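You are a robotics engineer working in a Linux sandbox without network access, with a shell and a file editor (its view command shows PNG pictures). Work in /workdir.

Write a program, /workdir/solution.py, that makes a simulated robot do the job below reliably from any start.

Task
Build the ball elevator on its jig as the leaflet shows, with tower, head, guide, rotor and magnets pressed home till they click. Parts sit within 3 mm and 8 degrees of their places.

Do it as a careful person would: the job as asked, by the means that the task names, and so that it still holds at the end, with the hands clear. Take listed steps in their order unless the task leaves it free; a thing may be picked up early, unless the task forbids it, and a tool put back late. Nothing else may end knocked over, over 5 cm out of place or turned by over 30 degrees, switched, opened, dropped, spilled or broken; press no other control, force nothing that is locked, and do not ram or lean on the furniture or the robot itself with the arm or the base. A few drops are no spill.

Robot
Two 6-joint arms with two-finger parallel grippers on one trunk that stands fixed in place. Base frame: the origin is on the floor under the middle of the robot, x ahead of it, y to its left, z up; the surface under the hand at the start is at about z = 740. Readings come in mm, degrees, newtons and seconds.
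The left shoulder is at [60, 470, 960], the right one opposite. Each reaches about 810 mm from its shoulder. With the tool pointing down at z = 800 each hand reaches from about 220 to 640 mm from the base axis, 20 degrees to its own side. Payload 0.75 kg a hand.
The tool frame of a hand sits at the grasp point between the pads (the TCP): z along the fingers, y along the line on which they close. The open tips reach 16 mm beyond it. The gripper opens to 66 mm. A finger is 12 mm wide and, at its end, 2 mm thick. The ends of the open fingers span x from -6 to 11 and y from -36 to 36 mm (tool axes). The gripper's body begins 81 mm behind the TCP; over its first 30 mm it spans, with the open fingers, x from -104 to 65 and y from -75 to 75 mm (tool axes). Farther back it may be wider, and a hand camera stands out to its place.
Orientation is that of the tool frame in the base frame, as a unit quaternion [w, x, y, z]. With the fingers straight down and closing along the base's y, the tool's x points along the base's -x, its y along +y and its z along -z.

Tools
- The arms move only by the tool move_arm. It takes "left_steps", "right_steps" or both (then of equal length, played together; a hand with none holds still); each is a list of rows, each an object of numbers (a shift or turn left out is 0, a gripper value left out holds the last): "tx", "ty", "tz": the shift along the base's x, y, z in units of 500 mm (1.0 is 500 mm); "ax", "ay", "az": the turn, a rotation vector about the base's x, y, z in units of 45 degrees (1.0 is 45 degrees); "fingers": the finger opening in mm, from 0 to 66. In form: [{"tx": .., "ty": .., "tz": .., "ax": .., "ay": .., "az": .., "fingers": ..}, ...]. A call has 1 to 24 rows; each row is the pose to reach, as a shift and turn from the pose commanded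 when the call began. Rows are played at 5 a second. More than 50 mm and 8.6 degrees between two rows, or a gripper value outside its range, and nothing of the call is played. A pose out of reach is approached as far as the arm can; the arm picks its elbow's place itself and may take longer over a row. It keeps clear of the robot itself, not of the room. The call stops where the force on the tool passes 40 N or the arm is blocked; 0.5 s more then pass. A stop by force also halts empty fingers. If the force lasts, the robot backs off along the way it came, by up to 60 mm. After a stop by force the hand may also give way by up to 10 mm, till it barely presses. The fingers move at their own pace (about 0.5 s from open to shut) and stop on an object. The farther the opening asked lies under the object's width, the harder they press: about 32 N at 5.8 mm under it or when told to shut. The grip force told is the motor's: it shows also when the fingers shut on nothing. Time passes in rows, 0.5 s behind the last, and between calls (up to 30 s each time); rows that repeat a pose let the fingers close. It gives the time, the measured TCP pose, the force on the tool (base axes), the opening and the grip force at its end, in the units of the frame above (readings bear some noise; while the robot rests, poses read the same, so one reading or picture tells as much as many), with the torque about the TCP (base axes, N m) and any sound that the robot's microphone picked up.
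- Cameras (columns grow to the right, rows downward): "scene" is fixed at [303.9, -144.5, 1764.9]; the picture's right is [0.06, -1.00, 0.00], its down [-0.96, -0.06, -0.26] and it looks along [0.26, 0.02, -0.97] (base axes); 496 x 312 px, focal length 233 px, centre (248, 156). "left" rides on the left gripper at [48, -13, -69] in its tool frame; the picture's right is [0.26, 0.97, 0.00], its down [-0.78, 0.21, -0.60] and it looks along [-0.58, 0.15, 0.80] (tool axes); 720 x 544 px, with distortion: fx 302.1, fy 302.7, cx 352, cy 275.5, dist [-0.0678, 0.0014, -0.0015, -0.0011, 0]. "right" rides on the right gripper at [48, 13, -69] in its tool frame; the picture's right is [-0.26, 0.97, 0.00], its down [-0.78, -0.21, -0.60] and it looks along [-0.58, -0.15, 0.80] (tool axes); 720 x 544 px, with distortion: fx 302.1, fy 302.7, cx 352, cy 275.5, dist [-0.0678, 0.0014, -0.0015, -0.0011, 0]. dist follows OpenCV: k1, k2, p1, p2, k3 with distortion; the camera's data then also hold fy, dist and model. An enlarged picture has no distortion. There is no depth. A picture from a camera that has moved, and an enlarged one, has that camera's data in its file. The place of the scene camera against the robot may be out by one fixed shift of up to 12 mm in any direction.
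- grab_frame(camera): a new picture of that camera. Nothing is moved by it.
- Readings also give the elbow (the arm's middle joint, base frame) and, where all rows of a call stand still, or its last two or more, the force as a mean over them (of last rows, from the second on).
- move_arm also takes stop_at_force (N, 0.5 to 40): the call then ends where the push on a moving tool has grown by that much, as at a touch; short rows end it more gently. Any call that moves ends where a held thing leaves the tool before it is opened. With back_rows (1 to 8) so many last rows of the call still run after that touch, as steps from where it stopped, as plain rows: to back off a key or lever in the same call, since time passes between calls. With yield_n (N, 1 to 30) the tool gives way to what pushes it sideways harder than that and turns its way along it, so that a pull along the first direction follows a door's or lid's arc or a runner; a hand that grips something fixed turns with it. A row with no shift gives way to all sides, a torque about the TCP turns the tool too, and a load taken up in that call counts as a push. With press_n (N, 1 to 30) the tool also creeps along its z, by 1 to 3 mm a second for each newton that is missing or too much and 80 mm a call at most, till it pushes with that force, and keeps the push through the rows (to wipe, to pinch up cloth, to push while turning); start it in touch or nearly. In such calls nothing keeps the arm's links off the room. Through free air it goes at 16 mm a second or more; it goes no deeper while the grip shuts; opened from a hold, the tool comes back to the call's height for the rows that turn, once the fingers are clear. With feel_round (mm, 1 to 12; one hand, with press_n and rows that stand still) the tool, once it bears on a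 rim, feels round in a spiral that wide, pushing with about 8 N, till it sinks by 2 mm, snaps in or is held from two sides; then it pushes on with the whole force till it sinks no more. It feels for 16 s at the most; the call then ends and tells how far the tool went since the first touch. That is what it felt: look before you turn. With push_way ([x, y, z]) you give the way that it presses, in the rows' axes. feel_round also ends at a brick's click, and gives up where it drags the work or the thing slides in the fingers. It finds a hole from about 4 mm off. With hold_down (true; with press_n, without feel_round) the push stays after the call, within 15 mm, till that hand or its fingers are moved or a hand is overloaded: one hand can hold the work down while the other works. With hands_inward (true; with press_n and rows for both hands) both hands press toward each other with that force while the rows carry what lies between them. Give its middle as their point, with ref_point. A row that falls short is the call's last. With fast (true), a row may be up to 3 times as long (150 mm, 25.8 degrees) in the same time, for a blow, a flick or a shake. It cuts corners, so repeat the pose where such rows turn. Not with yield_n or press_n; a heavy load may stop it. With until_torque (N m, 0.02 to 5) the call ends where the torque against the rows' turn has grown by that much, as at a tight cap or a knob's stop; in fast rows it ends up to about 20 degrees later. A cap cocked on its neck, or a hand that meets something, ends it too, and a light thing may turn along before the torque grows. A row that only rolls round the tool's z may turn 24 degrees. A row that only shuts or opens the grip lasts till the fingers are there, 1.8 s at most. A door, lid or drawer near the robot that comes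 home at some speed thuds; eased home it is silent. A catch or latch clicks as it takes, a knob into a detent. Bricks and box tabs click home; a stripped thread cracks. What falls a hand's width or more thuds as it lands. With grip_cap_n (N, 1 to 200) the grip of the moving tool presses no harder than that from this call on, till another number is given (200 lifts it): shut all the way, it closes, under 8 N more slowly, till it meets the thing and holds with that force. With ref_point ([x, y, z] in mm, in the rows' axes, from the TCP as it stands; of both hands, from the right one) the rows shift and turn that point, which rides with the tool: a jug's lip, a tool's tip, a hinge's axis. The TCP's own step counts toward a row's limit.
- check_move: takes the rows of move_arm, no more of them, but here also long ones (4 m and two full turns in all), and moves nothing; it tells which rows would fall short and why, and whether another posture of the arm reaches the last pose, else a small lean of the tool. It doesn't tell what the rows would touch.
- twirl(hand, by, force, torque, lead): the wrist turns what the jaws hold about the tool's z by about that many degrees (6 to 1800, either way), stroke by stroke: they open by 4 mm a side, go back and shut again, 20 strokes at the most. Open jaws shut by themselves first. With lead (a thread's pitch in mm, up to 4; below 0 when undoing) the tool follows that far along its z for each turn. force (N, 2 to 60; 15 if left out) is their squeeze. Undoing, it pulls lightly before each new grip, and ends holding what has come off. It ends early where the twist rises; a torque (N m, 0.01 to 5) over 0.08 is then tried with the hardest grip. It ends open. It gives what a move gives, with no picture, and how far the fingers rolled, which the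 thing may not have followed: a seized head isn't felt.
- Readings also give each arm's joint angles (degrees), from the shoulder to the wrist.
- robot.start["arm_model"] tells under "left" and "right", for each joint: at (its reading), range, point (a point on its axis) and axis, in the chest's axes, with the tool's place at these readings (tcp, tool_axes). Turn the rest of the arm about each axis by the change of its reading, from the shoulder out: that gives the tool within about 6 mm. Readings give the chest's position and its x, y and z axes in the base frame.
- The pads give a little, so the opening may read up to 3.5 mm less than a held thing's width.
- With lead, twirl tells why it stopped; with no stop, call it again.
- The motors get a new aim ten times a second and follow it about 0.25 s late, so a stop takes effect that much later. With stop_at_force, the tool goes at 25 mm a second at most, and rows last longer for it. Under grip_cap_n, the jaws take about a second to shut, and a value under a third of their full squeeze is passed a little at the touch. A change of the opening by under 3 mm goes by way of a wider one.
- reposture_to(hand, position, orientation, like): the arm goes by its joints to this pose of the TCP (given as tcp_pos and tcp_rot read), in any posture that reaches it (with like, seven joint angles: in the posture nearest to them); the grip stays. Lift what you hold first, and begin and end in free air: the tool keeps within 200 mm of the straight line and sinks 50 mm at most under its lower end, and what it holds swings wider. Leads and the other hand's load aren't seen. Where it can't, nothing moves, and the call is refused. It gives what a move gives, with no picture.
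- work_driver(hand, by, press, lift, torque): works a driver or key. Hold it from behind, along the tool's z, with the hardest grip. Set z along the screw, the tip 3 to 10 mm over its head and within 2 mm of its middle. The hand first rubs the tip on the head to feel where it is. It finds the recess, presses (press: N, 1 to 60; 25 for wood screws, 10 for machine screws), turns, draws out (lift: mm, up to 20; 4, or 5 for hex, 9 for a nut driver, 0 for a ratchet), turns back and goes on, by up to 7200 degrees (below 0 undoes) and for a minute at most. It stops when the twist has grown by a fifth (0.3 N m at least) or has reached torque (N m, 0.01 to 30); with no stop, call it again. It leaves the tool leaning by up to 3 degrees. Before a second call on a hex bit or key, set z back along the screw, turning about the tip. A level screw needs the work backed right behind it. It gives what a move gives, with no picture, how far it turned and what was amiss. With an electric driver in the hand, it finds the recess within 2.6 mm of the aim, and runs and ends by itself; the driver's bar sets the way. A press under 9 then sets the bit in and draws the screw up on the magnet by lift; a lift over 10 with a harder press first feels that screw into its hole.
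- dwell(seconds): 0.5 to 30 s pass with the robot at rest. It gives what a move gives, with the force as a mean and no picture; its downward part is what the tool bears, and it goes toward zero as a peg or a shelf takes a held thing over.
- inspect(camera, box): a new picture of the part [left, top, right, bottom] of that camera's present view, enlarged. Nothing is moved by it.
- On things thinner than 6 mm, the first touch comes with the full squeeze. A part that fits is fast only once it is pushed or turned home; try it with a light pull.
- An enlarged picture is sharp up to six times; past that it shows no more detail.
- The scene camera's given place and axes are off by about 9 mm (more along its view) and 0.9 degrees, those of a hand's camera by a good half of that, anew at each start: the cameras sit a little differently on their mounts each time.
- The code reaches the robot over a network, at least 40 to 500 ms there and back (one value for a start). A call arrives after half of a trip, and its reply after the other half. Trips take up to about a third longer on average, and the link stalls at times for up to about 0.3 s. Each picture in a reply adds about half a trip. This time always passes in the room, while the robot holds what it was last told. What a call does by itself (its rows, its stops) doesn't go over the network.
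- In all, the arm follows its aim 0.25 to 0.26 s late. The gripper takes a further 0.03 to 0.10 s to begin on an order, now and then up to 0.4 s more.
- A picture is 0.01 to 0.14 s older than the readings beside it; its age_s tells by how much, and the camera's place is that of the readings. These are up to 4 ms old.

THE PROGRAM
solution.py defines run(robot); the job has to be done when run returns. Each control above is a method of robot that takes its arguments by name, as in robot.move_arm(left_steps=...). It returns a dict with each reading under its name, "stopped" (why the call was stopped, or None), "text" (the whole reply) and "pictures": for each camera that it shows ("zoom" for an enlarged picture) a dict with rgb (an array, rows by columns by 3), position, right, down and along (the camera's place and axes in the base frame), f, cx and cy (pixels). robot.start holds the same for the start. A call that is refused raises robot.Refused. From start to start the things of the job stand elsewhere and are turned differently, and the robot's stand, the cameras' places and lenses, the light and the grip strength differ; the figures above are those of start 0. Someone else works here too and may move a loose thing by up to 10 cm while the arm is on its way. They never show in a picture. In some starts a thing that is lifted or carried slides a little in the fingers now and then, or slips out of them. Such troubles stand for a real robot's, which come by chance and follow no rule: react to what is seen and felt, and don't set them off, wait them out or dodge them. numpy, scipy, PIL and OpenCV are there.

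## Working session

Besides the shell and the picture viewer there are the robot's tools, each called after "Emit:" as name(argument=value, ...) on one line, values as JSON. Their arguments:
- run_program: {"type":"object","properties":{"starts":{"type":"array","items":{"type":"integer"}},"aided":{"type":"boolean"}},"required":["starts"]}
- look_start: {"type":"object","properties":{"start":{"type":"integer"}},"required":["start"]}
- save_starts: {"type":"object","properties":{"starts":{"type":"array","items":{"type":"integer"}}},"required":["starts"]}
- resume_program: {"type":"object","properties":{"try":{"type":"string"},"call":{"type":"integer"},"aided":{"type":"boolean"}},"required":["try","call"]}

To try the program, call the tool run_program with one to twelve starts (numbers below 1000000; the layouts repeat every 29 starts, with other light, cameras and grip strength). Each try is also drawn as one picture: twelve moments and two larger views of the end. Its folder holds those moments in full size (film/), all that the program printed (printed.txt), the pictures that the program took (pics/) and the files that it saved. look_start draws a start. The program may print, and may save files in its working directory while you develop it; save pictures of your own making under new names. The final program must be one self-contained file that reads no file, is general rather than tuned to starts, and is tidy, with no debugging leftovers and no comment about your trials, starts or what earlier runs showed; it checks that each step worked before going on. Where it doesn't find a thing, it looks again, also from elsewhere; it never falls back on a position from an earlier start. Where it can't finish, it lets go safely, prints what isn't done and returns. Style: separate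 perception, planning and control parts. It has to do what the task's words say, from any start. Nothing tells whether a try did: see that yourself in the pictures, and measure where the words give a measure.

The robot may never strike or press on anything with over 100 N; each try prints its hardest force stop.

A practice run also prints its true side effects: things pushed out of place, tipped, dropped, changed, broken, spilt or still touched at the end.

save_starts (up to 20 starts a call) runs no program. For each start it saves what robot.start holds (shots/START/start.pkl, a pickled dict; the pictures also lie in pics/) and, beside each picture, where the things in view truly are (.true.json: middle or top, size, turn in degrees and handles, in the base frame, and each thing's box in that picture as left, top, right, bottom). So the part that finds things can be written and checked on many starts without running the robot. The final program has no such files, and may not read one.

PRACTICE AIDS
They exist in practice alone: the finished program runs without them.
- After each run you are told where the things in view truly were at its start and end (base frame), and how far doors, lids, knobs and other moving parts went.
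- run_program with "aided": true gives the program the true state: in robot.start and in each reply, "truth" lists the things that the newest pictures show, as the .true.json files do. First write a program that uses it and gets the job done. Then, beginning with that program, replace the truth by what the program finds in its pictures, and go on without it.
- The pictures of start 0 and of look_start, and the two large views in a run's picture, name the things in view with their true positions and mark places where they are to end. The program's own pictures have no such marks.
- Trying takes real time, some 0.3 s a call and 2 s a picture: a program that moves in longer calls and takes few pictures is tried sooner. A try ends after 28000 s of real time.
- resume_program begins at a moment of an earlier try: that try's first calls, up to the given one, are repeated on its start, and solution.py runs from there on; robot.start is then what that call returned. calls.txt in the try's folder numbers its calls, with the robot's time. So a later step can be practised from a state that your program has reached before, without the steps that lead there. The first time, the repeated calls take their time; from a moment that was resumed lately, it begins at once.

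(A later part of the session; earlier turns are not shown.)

```bash
cd /workdir && cat src/40_finding.py
```

```text
# ======================================================================================================
# Perception: finding the things in pictures
# ======================================================================================================

SURE = dict.fromkeys(PARTS, 0.6) | {"motor": 0.55, "magnet": 0.62}   # the quality from which a sighting is believed


def fit_mount(limb, shots):
    """The camera's pose in the tool frame and its covariance, from views of the fingers at known openings."""
    camera = Body(limb.told_mount)
    ties = [Tie(camera, Limb.SPREAD[Limb.MOUNT])]
    pairs = [(view.through(camera), Body(np.eye(4), finger_shape(round(opening, 1), False))) for view, opening in shots]
    trials = []
    for step in itertools.product((-3, 3), (-3, 3), (-9, 0, 9)):
        camera.local = limb.told_mount @ pose(step)
        traces, _ = fit(pairs, [camera], ties, (6, 4, 2.5, 1.2), most=60)
        trials.append((sum(trace.support(True) for trace in traces), camera.local))
    camera.local = max(trials, key=first)[1]
    traces, covariance = fit(pairs, [camera], ties, (1.2, 0.8, 0.6))
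    return camera.local, covariance, np.mean([trace.support(True) for trace in traces])


@lru_cache(maxsize=None)
def rests(kind):
    """The poses in which a part can lie on a level surface, with its centre over the origin."""
    shape = SHAPES[kind]
    hull, found = ConvexHull(shape.corners), []
    for corners, plane in sorted(zip(shape.corners[hull.simplices], hull.equations), key=lambda face: face[1][2]):
        shares = np.linalg.solve((corners - shape.middle).T, plane[:3])
        if shares.min() > -0.03 * shares.sum() and all(angle_between(twin[:3, :3] @ plane[:3], down) > 9
                                                       for down in found for twin in twins(kind)):
            found.append(plane[:3])
    if kind == "magnet":
        found = [-Z, X]
    turned = [turn(turn_between(down + 1e-9 * X, -Z)) @ pose(-shape.centre) for down in found]
    return [shift(z=-apply(T, shape.corners)[:, 2].min()) @ T for T in turned]


def blobs(mask, least):
    """The pixels of each connected patch of at least so many pixels, the largest first."""
    count, labels, stats, _ = cv2.connectedComponentsWithStats(np.uint8(mask))
    order = sorted(range(1, count), key=lambda k: -stats[k, 4])
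    return [np.argwhere(labels == k)[:, ::-1] for k in order if stats[k, 4] >= least]


def find_jig(view):
    """The jig's pose and traces in a view whose own pose may be well off, or None."""
    for pixels in blobs(cv2.morphologyEx(np.uint8(view.tint("blue") > 0.4), cv2.MORPH_CLOSE, np.ones((5, 5))), 1500)[:3]:
        rim = cv2.convexHull(np.int32(pixels))[:, 0]
        centre, sides, angle = cv2.minAreaRect(np.float32(view.on_level(rim, TABLE + 12)[:, :2]))
        size = np.sqrt(sides[0] * sides[1] / (153 * 113))
        if not 0.8 < size < 1.25:
            continue
        centre = view.eye + (np.r_[centre, TABLE + 12] - view.eye) / size
        trials = []
        for half_turn in (0, 180):
            jig = Thing("jig", pose(centre - 12 * Z) @ turn(Z * (angle + 90 * (sides[0] < sides[1]) + half_turn)))
            traces, _ = fit([(view, jig)], [jig], [Tie(jig, (30, 8))], (14, 10, 6, 4, 2.5, 1.5, 1), most=150)
            trials.append((traces[0].support(), jig.T, traces))
        support, T, traces = max(trials, key=first)
        if support > 0.75 and len(traces[0]) > 0.6 * traces[0].whole and angle_between(T[:3, 2], Z) < 10:
            return T, traces
    return None


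def oblong_edges(half_x, half_y, count):
    """Points along the sides of a level oblong, and the sides' directions."""
    corners = np.array([(-1, -1, 0), (1, -1, 0), (1, 1, 0), (-1, 1, 0)]) * (half_x, half_y, 0)
    ways = np.repeat(np.roll(corners, -1, 0) - corners, count, 0)
    return np.repeat(corners, count, 0) + ways * np.tile((np.arange(count) + 0.5) / count, 4)[:, None], unit(ways)


def find_leaflet(views):
    """The leaflet's stand, which faces the robot from behind the kit."""
    points, ways = oblong_edges(148.5, 210, 12)
    face = shift(-29, 0, 132.5) @ turn(Y * -63.2)
    weights = np.exp(-apply(face, points)[:, 2] / 150)
    places = np.float32(list(itertools.product(range(620, 980, 8), range(-400, 400, 8), [TABLE])))
    matchers, trials = [Matcher(view, "plain", view.f / 75) for view in views], []
    for yaw in range(-42, 43, 3):
        T = turn(Z * yaw) @ face
        scores = sum(matcher.scores(places[:, None] + apply(T, points), ways @ T[:3, :3].T) for matcher in matchers) @ weights
        trials.append((scores.max(), pose(places[scores.argmax()]) @ turn(Z * yaw)))
    leaflet = Thing("leaflet", max(trials, key=first)[1])
    fit([(view, leaflet) for view in views], [leaflet], [level_tie(leaflet, 10, 0.01, 0.01, 3)], (12, 8, 5), most=100)
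    return leaflet


class Plan:
    """The edges that many views agree on at one level, as seen from above."""

    CELL, BINS, LOW, SIZE = 5.0, 16, np.array([-100.0, -900.0]), (280, 360)

    def __init__(self, views, z):
        cells = np.insert(np.moveaxis(np.indices(self.SIZE), 0, -1) * self.CELL + self.LOW, 2, z, axis=-1)
        self.maps, count = np.zeros((self.BINS,) + self.SIZE, np.float32), np.full(self.SIZE, 0.5, np.float32)
        for view in views:
            matcher, pixels = Matcher(view, "plain", view.f / 90), view.project(cells)
            seen = view.shows(pixels) & (norm(cells - view.eye, axis=-1) < 700)
            seen[seen] = ~view.cover(view.screens[0].pieces, 10)[tuple(np.int32(pixels[seen]).T[::-1])]
            count += seen
            for k in range(self.BINS):
                self.maps[k][seen] += matcher.scores(cells[seen], heading(180 * k / self.BINS))
        self.maps /= count

    def find(self, half_x, half_y, yaws, taken=()):
        """The score and the pose on the table of the best oblong of this size, away from those already taken."""
        points, ways = oblong_edges(half_x, half_y, 24)
        centres = np.moveaxis(np.indices(self.SIZE), 0, -1) * self.CELL + self.LOW
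        allowed = np.all([norm(centres - T[:2, 3], axis=-1) > 1.9 * half_x for T in taken], 0)
        trials = []
        for yaw in yaws:
            steps = np.rint(apply(turn(Z * yaw), points)[:, :2] / self.CELL).astype(int)
            bins = np.rint((np.arctan2(ways[:, 1], ways[:, 0]) / RAD + yaw) / 180 * self.BINS).astype(int) % self.BINS
            sides = [sum(np.roll(self.maps[k], -step, (0, 1)) for k, step in zip(bins[i:i + 24], steps[i:i + 24]))
                     for i in range(0, 96, 24)]
            scores = np.sqrt(np.array(sides) / 24).mean(0) ** 2 * allowed
            trials.append((scores.max(), shift(*centres.reshape(-1, 2)[scores.argmax()], TABLE) @ turn(Z * yaw)))
        return max(trials, key=first)


def total_support(views, body):
    traces = [trace for trace in (Trace(view, body) for view in views) if len(trace) >= 8]
    for trace in traces:
        trace.search(4)
    return sum(trace.support() * len(trace) for trace in traces) / max(1, sum(map(len, traces)))


def find_furniture(views):
    """The table and the trays."""
    found = [Thing("table", Plan(views, TABLE).find(400, 625, np.arange(-2, 2.1, 0.5))[1])]
    plan, places = Plan(views, TABLE + 8), []
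    for _ in range(2):
        score, T = plan.find(109, 109, range(0, 90, 2), places)
        log("tray", score)
        if score > 0.25:
            places.append(T)

    def brightness(T):
        floor = apply(T, oblong_edges(60, 60, 10)[0])
        return np.median(np.concatenate([sample(view.rgb, view.project(floor)[None])[0][view.shows(view.project(floor))]
                                         for view in views]))

    for kind, T in zip(("white tray", "dark tray"), sorted(places, key=brightness, reverse=True)):
        near = sorted(views, key=lambda view: norm(view.on_level(view.size / 2, TABLE) - T[:3, 3]))[:5]
        tray = Thing(kind, T)
        fit([(view, tray) for view in near], [tray], [level_tie(tray, 10, 0.01, 0.01, 3)], (6, 4, 2.5, 1.5), most=150)
        found.append(max((Thing(kind, tray.T @ turn(Z * yaw)) for yaw in range(0, 360, 90)),
                         key=lambda turned: total_support(near, turned)))
        for view in near:
            view.forget()
    return found


def level_at(point, things):
    """The height of the table or tray under a point."""
    over = [np.abs(apply(inverse(thing.T), point)[:2]).max() < 109 for thing in things if "tray" in thing.kind]
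    return TABLE + TRAY_FLOOR * any(over)


class Clues:
    """Where the views show edges of many directions that no known thing accounts for."""

    GRID = np.float32(np.stack(np.meshgrid(range(150, 900, 4), range(-740, 660, 4), TABLE + 12), -1)[:, :, 0])

    def __init__(self, views, things):
        self.views, self.layers, self.open = views, [], np.ones(self.GRID.shape[:2], bool)
        for view in views:
            gx, gy = (np.take_along_axis(g, np.hypot(*view.slopes(0)).argmax(-1)[..., None], -1)[..., 0] for g in view.slopes(0))
            view.forget()
            strength = np.hypot(gx, gy) + 1e-3
            least = 3 * np.median(strength[::4, ::4]) + 0.6 + 0.012 * cv2.blur(view.rgb.mean(-1, dtype=np.float32), (15, 15))
            weight = np.clip(strength / least - 1, 0, 1.5) / strength ** 2
            self.layers.append(self.shrunk(np.dstack([gx * gx * weight, gy * gy * weight, gx * gy * weight, np.ones_like(gx)])))
            self.hide(view, [piece for screen in view.screens for piece in screen.pieces], 8)
        for thing in things:
            self.explain(thing)

    @staticmethod
    def shrunk(image):
        return cv2.resize(np.float32(image), None, fx=1 / 3, fy=1 / 3, interpolation=cv2.INTER_AREA)

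    def hide(self, view, pieces, grow):
        self.layers[self.views.index(view)] *= 1 - self.shrunk(view.cover(pieces, grow * view.f / 300))[..., None]

    def explain(self, thing):
        pieces = thing.pieces
        if thing.kind == "table":
            self.open &= (np.abs(apply(inverse(thing.T), self.GRID)[..., :2]) < (385, 605)).all(-1)
            return
        if "tray" in thing.kind:
            pieces = [piece for piece, own in zip(pieces, thing.shape.pieces) if np.abs(own[:, :2]).max() < 100]
            pieces += [apply(thing.T @ turn(Z * yaw), box(100, 113, 100, 113, 0, 11)) for yaw in range(0, 360, 90)]
        for view in self.views:
            self.hide(view, pieces, 10 if thing.kind == "leaflet" else 2.5)

    def take(self):
        """The most marked place that hasn't been taken yet, and how marked it is."""
        votes, count = np.zeros(self.open.shape), np.full(self.open.shape, 0.4)
        for view, layer in zip(self.views, self.layers):
            scale = view.f / (view.eye[2] - TABLE)
            pixels = view.project(self.GRID)
            xx, yy, xy, seen = cv2.split(sample(cv2.GaussianBlur(layer, (0, 0), 1.5 * scale), (pixels - 1) / 3))
            weight = view.shows(pixels) * seen * np.minimum(1, 330 / norm(self.GRID - view.eye, axis=-1)) ** 3
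            votes += weight * np.sqrt(scale * np.maximum(xx + yy - 1.1 * np.hypot(xx - yy, 2 * xy), 0))
            count += weight
        votes *= self.open / count
        place = self.GRID.reshape(-1, 3)[votes.argmax()].astype(float)
        self.open &= norm(self.GRID - place, axis=-1) > 16
        return place, votes.max()


def quality(view, body, others=()):
    """How well the view bears out that the body is there, from 0 to 1."""
    trace = Trace(view, body, others, 200)
    if len(trace) < max(8, 0.3 * trace.whole):
        return 0.0
    trace.search(4)
    score = (trace.support() + trace.support(True)) / 2
    inside = view.cover(body.pieces)
    green = view.tint("green") > 0.45
    if body.shape.colour == "green":
        near = view.cover(body.pieces, min(12, 3 * trace.scale))
        near &= ~view.cover([piece for other in view.screens + list(others) for piece in other.pieces
                             if other is not body and other.shape.radius < 70 or other in view.screens])
        return score * ((inside & green & near).sum() / max(1, ((inside | green) & near).sum())) ** 2
    return score * (1 - max(0.0, green[inside].mean() - 0.2))


def looks_like(view, thing):
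    """Whether the colours suit a part that isn't green."""
    inside = view.cover(thing.pieces)
    brass, grey = (view.tint("brass")[inside] > 0.3).mean(), view.rgb.mean(-1)
    if thing.kind in ("motor", "magnet"):
        return (brass > 0.03) == (thing.kind == "motor")
    round_it = view.cover(thing.pieces, 14) & ~inside
    return np.percentile(grey[inside], 75) > 1.05 * np.median(grey[round_it])


def green_middle(view, place):
    """The middle of the green patch at this place, or None."""
    for pixels in blobs(view.tint("green") > 0.45, 100):
        ground = view.on_level(pixels[::5], place[2])
        if norm(ground - place, axis=1).min() < 14:
            return ground.mean(0)
    return None


def laid_down(view, thing, things):
    """The pose of the thing after it has slid along the line of sight till it lies on the table or a tray."""
    T = thing.T
    for _ in range(2):
        centre = apply(T, thing.shape.centre)
        ray = centre - view.eye
        T = pose(ray / ray[2] * (level_at(centre, things) - apply(T, thing.shape.corners)[:, 2].min())) @ T
    return T


def same_pose(kind, A, B, distance, angle):
    centre = pose(SHAPES[kind].centre)
    if kind == "magnet":
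        return gap(A @ centre, B @ centre)[0] < distance and abs(A[:3, 2] @ B[:3, 2]) > np.cos(angle * RAD)
    return any(np.less(gap(A @ twin @ centre, B @ centre), (distance, angle)).all() for twin in twins(kind))


def guesses(view, kind, spot, things, reach, unusual=False):
    """The likeliest poses of a part that lies within reach (mm) of the spot, each with its quality, the best first."""
    shape, trials = SHAPES[kind], []
    matcher = Matcher(view, shape.colour, view.f / norm(spot - view.eye) * np.clip(shape.radius / 24, 0.6, 2))
    for rest in rests(kind)[:None if unusual else USUAL_RESTS.get(kind, 1)]:
        upright = abs(rest[2, 2]) > 0.99
        period = {"magnet": 10 if upright else 180, "rotor": 120 if upright else 360}.get(kind, 360)
        for yaw in range(0, period, 12):
            thing = Thing(kind, shift(*spot[:2], level_at(spot, things)) @ turn(Z * yaw) @ rest)
            score, thing.local = matcher.slide(thing, reach)
            trials.append((score, thing))
    chosen = []
    for _, thing in sorted(trials, key=first, reverse=True)[:40]:
        if len(chosen) < 8 and not any(same_pose(kind, thing.T, other.T, 5, 14) for other in chosen):
            chosen.append(thing)
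    near = [thing for thing in things if thing.kind in PARTS and norm(thing.centre - spot) < 150]
    for thing in chosen:
        thing.local = laid_down(view, thing, things)
        tie = level_tie(thing, 6, 1, 6 if shape.colour == "green" else 2, 10)
        fit([(view, thing)], [thing], [tie], np.array([3, 2, 1.3, 0.8]) * min(1, 0.4 + shape.radius / 45), near, 100)
    return sorted(((quality(view, thing, near), thing) for thing in chosen), key=first, reverse=True)


def fit_jointly(views, thing, others, reaches=(2.5, 1.6, 1, 0.7)):
    """Fits one thing to several views, each of which may be a little off; gives the mean quality."""
    cameras = [view.camera for view in views]
    before = [camera.local for camera in cameras]
    ties = [level_tie(thing, 5, 3, 12, 12)] + [Tie(camera, (0.35, 0.06)) for camera in cameras]
    fit([(view, thing) for view in views], [thing] + cameras, ties, reaches, others, 100)
    score = np.mean([quality(view, thing, others) for view in views])
    for camera, T in zip(cameras, before):
        camera.local = T
    return score


def best_pose(views, thing, things):
    """The pose that suits all these views best, out of the present one and those that each view suggests."""
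    others = [other for other in things if other is not thing]
    near = [other for other in others if other.kind in PARTS and norm(other.centre - thing.centre) < 150]
    tried, results = [], []

    def attempt(T, reaches=(2.5, 1.6, 1, 0.7)):
        if not any(same_pose(thing.kind, T, known, 2, 7) for known in tried):
            trial = Thing(thing.kind, T)
            results.append((fit_jointly(views, trial, near, reaches), trial.T))
            tried.extend([T, trial.T])

    attempt(thing.T)
    for unusual, view in itertools.product((False, True), views):
        if len(results) > 1 and max(results, key=first)[0] > (0.75 if unusual else 0.88):
            break
        for _, guess in guesses(view, thing.kind, thing.centre, others, 10, unusual)[:3]:
            attempt(guess.T)
        attempt(turn_about(thing.centre, Z * 180) @ thing.T)
    if max(results, key=first)[0] < 0.75:
        for angle, azimuth in itertools.product((15, 32), range(0, 360, 60)):
            attempt(turn_about(thing.centre, heading(azimuth) * angle) @ max(results, key=first)[1], (5, 3.5, 2.5, 1.6, 1, 0.7))
    log("   poses", thing.kind, np.array(sorted([r[0] for r in results])[::-1][:5]))
    return max(results, key=first)


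def at_rest(kind, T, things):
    """The pose made to lie exactly on the table or tray, if it nearly does, and the spreads of its height and tilt."""
    shape = SHAPES[kind]
    centre = apply(T, shape.centre)
    ups = np.vstack([T[:3, :3].T, -T[:3, :3].T])
    if kind == "magnet":
        ups = np.vstack([ups[[2, 5]], unit(Z - T[:3, 2] * T[2, 2] + 1e-9 * X)])
    up = ups[ups[:, 2].argmax()]
    flat = angle_between(up, Z) < (8 if kind == "magnet" else 2.5) and kind != "guide"
    if flat:
        T = turn_about(centre, turn_between(up, Z)) @ T
    corners = apply(T, shape.corners)
    lowest = corners[corners[:, 2].argmin()]
    rise = level_at(centre if flat else lowest, things) - lowest[2]
    if rise < -6:
        return T, 5.0, 20.0
    return shift(z=rise) @ T, 0.2 if flat else 1.5, 0.15 if flat else 20.0


def hold_tie(part, tool, slack=1.0):
    """What the pads allow a held part: to slide between them, and to turn about the line on which they close."""
    twist = 4.0 if part.kind in ("rotor", "magnet") else 1.5
    spreads = np.array([2 * slack, 0.3, 2 * slack, twist, 5 * slack, twist])
    return Tie(part, spreads, to=tool, axes=inverse(part.T) @ tool.T @ pose(PAD))


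def find_in_hand(view, kind, in_hand):
    """A held part's quality and its pose in the tool frame, from a view by that hand's camera."""
    tool, trials = Body(inverse(view.limb.mount), on=view.camera), []
    for x, z, angle in [(0, 0, 0)] + list(itertools.product((0, -4, 4), (0, 5), (0, -12, 12, -26, 26)))[1:]:
        part = Thing(kind, shift(x, 0, z) @ turn_about(PAD, Y * angle) @ in_hand, tool)
        fit([(view, part)], [part], [hold_tie(part, tool)], (2.5, 1.6, 1, 0.6), most=150)
        trials.append((quality(view, part) - 0.02 * (len(trials) > 0), part.local))
        if len(trials) in (1, 5) and max(trials, key=first)[0] > 0.75:
            break
    return max(trials, key=first)
```

```bash
cd /workdir && cat src/50_space.py src/55_grasps.py
```

```text
# ======================================================================================================
# Planning: free space, paths and places to look from
# ======================================================================================================

def blocks(*sizes, turns=(0,)):
    """Boxes (x0, x1, y0, y1, z0, z1), each repeated at these turns about z, as their poses and half sizes."""
    sizes = np.reshape(sizes, (-1, 3, 2))
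    return [(turn(Z * angle) @ pose(size.mean(1)), np.ptp(size, axis=1) / 2) for size in sizes for angle in turns]


TRAY_BULK = blocks((-110, 110, -110, 110, -20, 4)) + blocks((107, 110, -110, 110, 0, 10), turns=(0, 90, 180, 270))
BULK = {
    "jig": blocks((-75, 75, -55, 55, 0, 9)) + blocks((45, 75, -55, 55, 0, 14), (-75, 75, 29.5, 55, 0, 14), turns=(0, 180)),
    "foot": blocks((-34, 45, -29, 29, 0, 14), (-45, -34, -20, 20, 0, 14)),
    "tower": blocks((-14.5, 14.5, -21, 21, 0, 62.3), (-10, 10, -14, 14, -9.3, 0)),
    "cover": blocks((0, 2.7, -13, 13, 0, 34), (0, 9.4, -13, 13, 23.4, 34)),
    "motor": blocks((0, 13.5, -8, 8, -8, 8), (13.5, 33.4, -10, 10, -8, 8), (-10.3, 0, -2, 2, -2, 2)),
    "head": blocks((-11.5, 11.5, -21, 21, -8, 20), (-14, 12.5, -17, 17, 20, 38), (-21.5, 15, -16, 24, 38, 56.8)),
    "guide": blocks((-20, 10, -7.5, 5.9, 0, 13.2), (-27, -16, -14, 0, 0, 13.2), (-31, -22, -28, -12, 0, 13.2),
                    (-8, 8, -4, 4, -8, 0)),
    "rotor": blocks((0, 42, -5, 5, 0, 9.6), (40.5, 55.5, -7.5, 7.5, 0, 9.6), (0, 8, -5, 5, 0, 22.7), turns=(0, 120, 240)),
    "magnet": blocks((-5, 5, -5, 5, 0, 15)),
    "dark tray": TRAY_BULK + blocks((64, 77, 35.5, 73, 0, 19)),
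    "white tray": TRAY_BULK + blocks((24, 86, 38, 90, 0, 13), *((x - 8, x + 8, y - 8, y + 8, 0, 9) for x, y in RINGS)),
    "leaflet": [(shift(-29, 0, 132) @ turn(Y * 27) @ shift(15), np.array([20, 214, 152]))],
    "table": blocks((-600, 400, -700, -615, 0, 900), (390, 500, -700, 900, 0, 900), (-200, 400, 740, 1200, 0, 150)),
}
PLATFORM = (pose((0, 0, 700)), np.array([178, 640, 136]))
FAR = 40.0


def finger_points():
    """Points all over one finger's end."""
    tip, root = FINGER_END[[0, 7]], FINGER_END[[8, 15]]
    points = []
    for share in (0, 0.06, 0.13, 0.22, 0.33, 0.46, 0.62, 0.8, 1):
        low, high = tip + share * (root - tip)
        xs, ys = (np.linspace(low[k], high[k], int((high[k] - low[k]) / (4.5 + 6 * share)) + 2) for k in (0, 1))
        points += [(x, y, low[2], 0) for x in xs for y in ys if x in xs[[0, -1]] or y in ys[[0, -1]]]
    return np.array(points)


FINGER_BALLS = np.vstack([finger_points(), [(x, 15, -45, 14) for x in (-12, 2, 15)], [(x, 12, -68, 14) for x in (-10, 8)]])
BODY_BALLS = np.array([(-2, y, -91, 21) for y in (-59, -36, -12, 12, 36, 59)] + [(0, 0, z, 36) for z in (-130, -165, -200)]
                      + [(x, y, z, 22) for x, z in ((-93, -114), (-72, -122)) for y in (-8, 8)] + [(-48, 0, -122, 20)])


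def hand_balls(limb, opening, load=None):
    """The gripper as balls (x, y, z, radius) in the tool frame, with a load given as its shape and pose in the hand."""
    finger = FINGER_BALLS + (0, opening / 2, 0, 0)
    balls = [finger, finger * (1, -1, 1, 1), BODY_BALLS]
    if limb is not None:
        balls += [np.r_[apply(limb.mount, (0, 0, -14)), 15], np.r_[apply(limb.mount, (0, 22, -6)), 13]]
    if load is not None:
        balls.append(np.pad(apply(load[1], load[0].skin), ((0, 0), (0, 1))))
    return np.vstack(balls)


def placed(balls, tools):
    """The balls for each of a stack of tool poses."""
    centres = balls[:, :3] @ np.swapaxes(tools[:, :3, :3], 1, 2) + tools[:, None, :3, 3]
    return np.concatenate([centres, np.broadcast_to(balls[:, 3:], centres.shape[:2] + (1,))], -1).astype(np.float32)


def link_balls(places):
    """Upper arm and forearm as balls, for a stack of joint places."""
    share = np.linspace(0, 1, 7)[:, None]
    centres = np.concatenate([places[:, k, None] * (1 - share) + places[:, k + 1, None] * share for k in (1, 2)], 1)
    return np.concatenate([centres, np.broadcast_to(np.repeat([55, 38], 7)[:, None], centres.shape[:2] + (1,))], -1)


def box_distance(points, T, half):
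    beyond = np.abs((points - T[:3, 3]) @ T[:3, :3]) - half
    return norm(np.maximum(beyond, 0), axis=-1) + np.minimum(beyond.max(-1), 0)


class Space:
    """What an arm has to keep clear of: the table, the robot's platform, these things, and the other arm's balls."""

    def __init__(self, things, balls=None):
        self.groups = []
        for boxes in [[PLATFORM]] + [[(thing.T @ T, half) for T, half in BULK[thing.kind]] for thing in things]:
            middles, spans = np.array([T[:3, 3] for T, _ in boxes]), np.array([np.abs(T[:3, :3]) @ h for T, h in boxes])
            self.groups.append(((middles - spans).min(0), (middles + spans).max(0), boxes))
        self.balls = None if balls is None else np.vstack([balls[balls[:, 3] > 0], balls[balls[:, 3] == 0][::2] + (0, 0, 0, 3)])

    def gaps(self, balls, enough=FAR):
        """The clearance of each ball; more than enough isn't told."""
        flat = balls.reshape(-1, 4)
        (x, y, z), reach = np.ascontiguousarray(flat[:, :3].T), flat[:, 3] + enough
        gaps = np.minimum(z - flat[:, 3] - TABLE, enough)
        for low, high, boxes in self.groups:
            near = np.flatnonzero((z - reach < high[2]) & (x + reach > low[0]) & (x - reach < high[0])
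                                  & (y + reach > low[1]) & (y - reach < high[1]))
            if len(near):
                distance = np.min([box_distance(flat[near, :3], T, half) for T, half in boxes], 0)
                gaps[near] = np.minimum(gaps[near], distance - flat[near, 3])
        if self.balls is not None:
            for radius in np.unique(self.balls[:, 3]):
                centres = self.balls[self.balls[:, 3] == radius, :3]
                near = np.flatnonzero((y + reach + radius > centres[:, 1].min()) & (y - reach - radius < centres[:, 1].max())
                                      & (z + reach + radius > centres[:, 2].min()))
                distance = cKDTree(centres).query(flat[near, :3])[0] - radius
                gaps[near] = np.minimum(gaps[near], distance - flat[near, 3])
        return gaps.reshape(balls.shape[:-1])

    def clearance(self, limb, postures, balls, enough=FAR):
        """The least clearance of the arm in each posture; its bulky parts are asked to keep a little more."""
        tools, places, _ = limb.links(np.atleast_2d(postures))
        hand = placed(balls, tools)
        both = np.concatenate([hand, np.float32(link_balls(places)[:, 4:])], 1)
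        extra = 0.3 * both[0, :, 3]
        both[..., 3] += extra
        housing = hand[:, balls[:, 0] < -60]
        forearm = unit(places[:, 2] - places[:, 3])[:, None]
        away = housing[..., :3] - places[:, None, 3]
        own = norm(away - forearm * np.maximum((away * forearm).sum(-1, keepdims=True), 0), axis=-1) - housing[..., 3]
        return np.where(own.min(1) < 42, -1.0, self.gaps(both, enough).min(1))


def arm_balls(limb, q, balls):
    """A whole arm as balls in the base frame."""
    tools, places, _ = limb.links(q[None])
    return np.vstack([placed(balls, tools)[0], link_balls(places)[0]])


def joined(stations, step):
    """Postures along straight joint moves through the stations, so close that the hand moves about step mm."""
    path = [stations[0][None]]
    for a, b in zip(stations, stations[1:]):
        count = int(np.abs(b - a) @ (9, 9, 7, 3, 3.5, 1.8) / 1.5 / step) + 1
        path.append(a + (b - a) * np.arange(1, count + 1)[:, None] / count)
    return np.vstack(path)


def straight(limb, start, end, step=2.0):
    """Postures that take the tool along a straight line from one pose to another."""
    change = difference(start, end)
    shares = np.linspace(0, 1, int(max(norm(change[:3]), 2 * norm(change[3:])) / step) + 2)
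    return limb.posture(np.array([nudged(start, change * share) for share in shares]))


def find_path(limb, start, goal, balls, space, margin=22.0):
    """Stations of a free way between two postures, or None. It tries the direct way, then ever higher ones."""
    ends = np.minimum(space.clearance(limb, [start, goal], balls, margin), margin) - 1.5
    tips = limb.tool(np.array([start, goal]))[:, :3, 3]

    def free(stations):
        path = joined(stations, 10)
        away = norm(limb.tool(path)[:, None, :3, 3] - tips, axis=-1)
        needed = np.minimum((ends + 0.2 * away).min(1), margin - 1)
        return (space.clearance(limb, path, balls, margin) >= needed).all()

    def raised(q, by):
        return np.clip(q + np.multiply(by, (0, -1, 0.3, 0, 0, 0)), JOINT_LOW - 6, JOINT_HIGH + 6)

    ways = [[]] + [[raised(start, a), raised(goal, b)] for a, b in
                   sorted(itertools.product((0, 6, 14, 25, 40), repeat=2), key=sum)[1:]]
    chance = np.random.default_rng(0)
    for _ in range(60):
        between = start + (goal - start) * chance.uniform(0, 1, 6)
        between[[1, 2, 4]] = chance.uniform((-35, 80, 30), (10, 120, 85))
        ways.append([raised(start, chance.uniform(0, 25)), between, raised(goal, chance.uniform(0, 25))])
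    return next(([start] + way + [goal] for way in ways if free([start] + way + [goal])), None)


def lookouts(limb, target, directions, distances, rolls=range(0, 360, 30)):
    """Postures in which the camera sees the target clear of the fingers, and the direction to the camera in each."""
    directions = np.reshape(directions, (-1, 1, 1, 3))
    sights = poses(target + directions * np.reshape(distances, (-1, 1, 1)), axes_from(-directions, (0.6, 0.8, 0.01)))
    aside = turn(X * -22) @ inverse(limb.mount)
    postures = limb.posture(sights @ poses(np.zeros(3), spin(2, np.array(rolls, float))) @ aside)
    good = limb.room(postures) > 3
    return postures[good], np.broadcast_to(directions, good.shape + (3,))[good]


def effort(a, b):
    """About how many seconds a move between postures takes."""
    return norm((a - b) * (1.5, 1.5, 1.2, 0.8, 1, 0.8), axis=-1) / 40


def first_clear(limb, postures, costs, balls, space, margin):
    """The index of the cheapest posture that keeps the margin, or None."""
    order = np.argsort(costs)
    for batch in np.array_split(order, len(order) // 60 + 1):
        if len(batch):
            clear = space.clearance(limb, postures[batch], balls, margin + 1) >= margin
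            if clear.any():
                return batch[clear.argmax()]
    return None


# ======================================================================================================
# Planning: how to hold the parts
# ======================================================================================================

# Where the pads meet a part: the point between them, the line along which they close, the width, and a cost.
PINCHES = {
    "foot": [((5, 0, 10), Y, 58, 0), ((38.4, 0, 10.5), X, 13.2, 2)],
    "tower": [((0, 0, 36), Y, 42, 0), ((0, 0, 50), Y, 42, 0.3), ((0, 15, 36), X, 29, 1.5), ((0, -15, 36), X, 29, 1.5)],
    "cover": [((4.7, 0, 28.7), Y, 25.9, 0), ((4.7, 0, 28.7), X, 9.4, 0)],
    "motor": [((5, 0, 4), Y, 16, 0), ((4, 0, 1), Y, 16, 0.2)],
    "head": [((-3, 4, 51.5), Y, 40.15, 0), ((-3.2, 8, 50.5), X, 36.5, 0.8)],
    "guide": [((-1, -0.8, 7), Y, 13.3, 0), ((-20, -5.5, 6.6), Z, 13.2, 2), ((-24.2, -13.3, 6.6), Z, 13.2, 2.5)],
    "rotor": [((0, 0, 17), heading(angle), 15.86, 0) for angle in (0, 30)],
    "magnet": [((0, 0, 12), Y, 10, 0)],
}
STAND_OFF = 45.0
Grasps = namedtuple("Grasps", "tools widths costs")   # the tool poses are in the part's frame


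@lru_cache(maxsize=None)
def same_ways(kind):
    """The turns of a part that make no difference to the elevator."""
    if kind == "magnet":
        return np.array([twin @ turn(Z * angle) for twin in twins(kind) for angle in range(0, 360, 15)])
    return np.array(twins(kind)[:1 if kind == "motor" else None])


@lru_cache(maxsize=None)
def grasps(kind):
    """The ways to hold a part."""
    found = []
    for point, line, width, cost in PINCHES[kind]:
        balls = hand_balls(None, width + 1.5)
        balls = np.vstack([balls - (0, 0, back, 0) for back in (0, 8, 16, 30)])
        for angle, side in itertools.product(range(0, 360, 10), (1, -1)[:1 if kind == "magnet" else 2]):
            tool = pose(point, axes_from(X if line[2] else -Z, side * line)) @ turn(Y * angle) @ pose(-PAD)
            if (SHAPES[kind].distance(apply(tool, balls[:, :3])) > balls[:, 3]).all():
                found.append((tool, width, cost))
    return Grasps(*(np.array(column) for column in zip(*found)))


def reach_costs(limb, tools, out):
    """What it costs the joints to come to each tool pose along its z, and to leave it this way; and the postures."""
    stations = np.stack([tools, tools @ shift(z=-12), tools @ shift(z=-STAND_OFF), pose(out * 12) @ tools,
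                         pose(out * 35) @ tools], -3)
    postures = limb.posture(stations)
    room = limb.room(postures).min(-1)
    smooth = np.ptp(postures, axis=-2).max(-1) < 40
    return np.where(smooth & (room > 0), 6 / (np.abs(room) + 4), np.inf), postures


def hold_costs(limb, kind, holds, T, out, space=None):
    """For each grasp of a part at pose T its cost, and the turn of the part that suits it best.

    Without a space, only the level on which the part lies is kept clear of.
    """
    tools, widths = T @ same_ways(kind)[:, None] @ holds.tools, holds.widths
    costs = np.full(tools.shape[:2], np.inf)
    for width in np.unique(widths):
        balls = hand_balls(limb, min(width + 6, WIDE_OPEN))
        level = TABLE if space else apply(T, SHAPES[kind].corners)[:, 2].min()
        height = (tools[..., 2, :3] @ balls[:, :3].T - 1.3 * balls[:, 3]).min(-1) + tools[..., 2, 3] - level
        chosen = (height > 1) & (widths == width)
        reach, postures = reach_costs(limb, tools[chosen], out)
        clearance, good = np.minimum(height[chosen], 8), np.isfinite(reach)
        if space and good.any():
            clearance[good] = space.clearance(limb, postures[good].reshape(-1, 6), balls, 8).reshape(good.sum(), -1).min(1)
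        costs[chosen] = reach + np.where(clearance > 0.2, 3 / (np.abs(clearance) + 0.7), np.inf)
    costs += 0.5 * (1 + tools[..., 2, 2]) + 0.5 * (1 + tools[..., :3, 2] @ out)
    return costs.min(0), same_ways(kind)[costs.argmin(0)]


def widest_opening(limb, tool, width, space):
    """The opening with which to come to a grasp, or leave it."""
    postures = limb.posture(np.array([tool @ shift(z=-back) for back in (0, 6, 14, 30)]))
    openings = np.minimum(width + np.array([18, 13, 9, 6]), WIDE_OPEN)
    clearances = np.array([space.clearance(limb, postures, hand_balls(limb, opening), 3).min() for opening in openings])
    return openings[np.argmax(clearances > clearances.max() - 0.3)]


@lru_cache(maxsize=None)
def steady_rests(kind):
    """The ways of lying in which a part can be set down, each with a cost."""
    if kind == "magnet":
        return list(zip(rests(kind), (0, 5)))
    found = []
    for rest in rests(kind)[:1 if kind == "motor" else None]:
        corners, middle = apply(rest, SHAPES[kind].corners), apply(rest, SHAPES[kind].middle)
        sides = ConvexHull(corners[corners[:, 2] < 0.3, :2]).equations
        tipping = np.arctan2(-(sides[:, :2] @ middle[:2] + sides[:, 2]).max(), middle[2]) / RAD
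        if tipping > 7:
            found.append((rest, 20 / tipping))
    return sorted(found, key=lambda item: item[1] - item[0][2, 2])[:6]


def free_spots(things, radius, wishes):
    """For each wished place the nearest one where a part of this size has room on the table or a tray."""
    table = next(thing for thing in things if thing.kind == "table")
    spots = np.array([(x, y, 0.0) for x in range(240, 600, 15) for y in range(-420, 421, 15)])
    spots = spots[apply(inverse(table.T), spots)[:, 0] > radius - 375]
    spots[:, 2] = [level_at(spot, things) for spot in spots]
    room = np.full(len(spots), 60.0)
    for thing in things:
        for T, half in BULK[thing.kind]["tray" in thing.kind:]:
            tall = thing.kind in PARTS
            room = np.minimum(room, box_distance(spots + 5 * Z, thing.T @ T, half) - radius - 15 * tall)
    penalty = np.where(room > 4, 1500 / (np.abs(room) + 5), np.inf)
    return np.unique([spots[np.argmin(norm(spots[:, :2] - wish, axis=1) + penalty)] for wish in wishes], axis=0)


class Route:
    """The cheapest way for a part to its seat: in one hold, or set down and taken anew once or twice."""

    DETOUR = 6.0
    WISHES = [(280, 0), (430, 0), (370, 220), (370, -220)]

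    def __init__(self, limbs, part, seat, things):
        self.limbs, self.kind, self.seat, self.holds = limbs, part.kind, seat, grasps(part.kind)
        self.things = [thing for thing in things if thing is not part]
        self.space, self.stops = Space(self.things), None
        self.at_seat = np.array([self.seat_costs(limb, self.holds)[0] for limb in limbs])

    def seat_costs(self, limb, holds):
        return hold_costs(limb, self.kind, holds, self.seat, self.seat[:3, 2], self.space)

    def lying_costs(self, T, space):
        return np.array([hold_costs(limb, self.kind, self.holds, T, Z, space)[0] for limb in self.limbs]) + self.holds.costs / 2

    def lay_out_stops(self):
        shape = SHAPES[self.kind]
        period = {"rotor": 120, "magnet": 180}.get(self.kind, 360)
        self.stops, self.fees = zip(*[(pose(spot) @ turn(Z * yaw) @ rest, self.DETOUR + fee)
                                      for spot in free_spots(self.things, 0.85 * shape.radius, self.WISHES)
                                      for rest, fee in steady_rests(self.kind)
                                      for yaw in range(0, 30 if self.kind == "magnet" and not fee else period, 30)])
        self.at_stops, self.checked = np.array([self.lying_costs(T, None) for T in self.stops]), set()

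    def best_stop(self, arrival):
        """The cost and index of the best stop, by a function that gives the cost of getting the part to each."""
        if self.stops is None:
            self.lay_out_stops()
        while True:
            onward = (self.at_stops + self.at_seat).min((1, 2)) + self.fees
            by_another = (self.at_stops + onward[:, None, None]).min(0)
            totals = arrival() + np.minimum(onward, (self.at_stops + by_another).min((1, 2)) + self.fees)
            best = totals.argmin()
            if best in self.checked:
                return totals[best], best
            self.at_stops[best] = self.lying_costs(self.stops[best], self.space)
            self.checked.add(best)

    def first_hold(self, T, shunned):
        """Which limb takes the part at pose T, by which grasp, and the turn of the part to which that grasp applies."""
        taking = self.lying_costs(T, self.space) + shunned
        totals = taking + self.at_seat + self.holds.costs / 2
        if totals.min() > taking.min() + self.at_seat.min() + self.DETOUR + 1:
            cost, stop = self.best_stop(lambda: (self.at_stops + taking).min((1, 2)))
            if cost < totals.min():
                totals = self.at_stops[stop] + taking
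        if np.isinf(totals.min()):
            raise Setback("no way to take the %s to its place" % self.kind)
        side, index = np.unravel_index(totals.argmin(), totals.shape)
        log("   route", self.kind, totals.min(), taking[side, index], self.at_seat[side, index], "best", taking.min(1), self.at_seat.min(1))
        return side, index, hold_costs(self.limbs[side], self.kind, self.holds, T, Z, self.space)[1][index]

    def goal(self, limb, in_hand, width):
        """The pose to which to bring the part as it is held, and whether that is its seat."""
        hold = Grasps(inverse(in_hand)[None], np.array([width]), np.zeros(1))
        (direct,), (twist,) = self.seat_costs(limb, hold)
        if direct < self.at_seat.min() + self.DETOUR + 2:
            return self.seat @ twist, True
        if self.stops is None:
            self.lay_out_stops()
        arrivals = [hold_costs(limb, self.kind, hold, T, Z, self.space) for T in self.stops]
        cost, stop = self.best_stop(lambda: np.concatenate([costs for costs, _ in arrivals]))
        if np.isinf(cost):
            raise Setback("nowhere to take the %s as it is held" % self.kind)
        return self.stops[stop] @ arrivals[stop][1][0], False
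```

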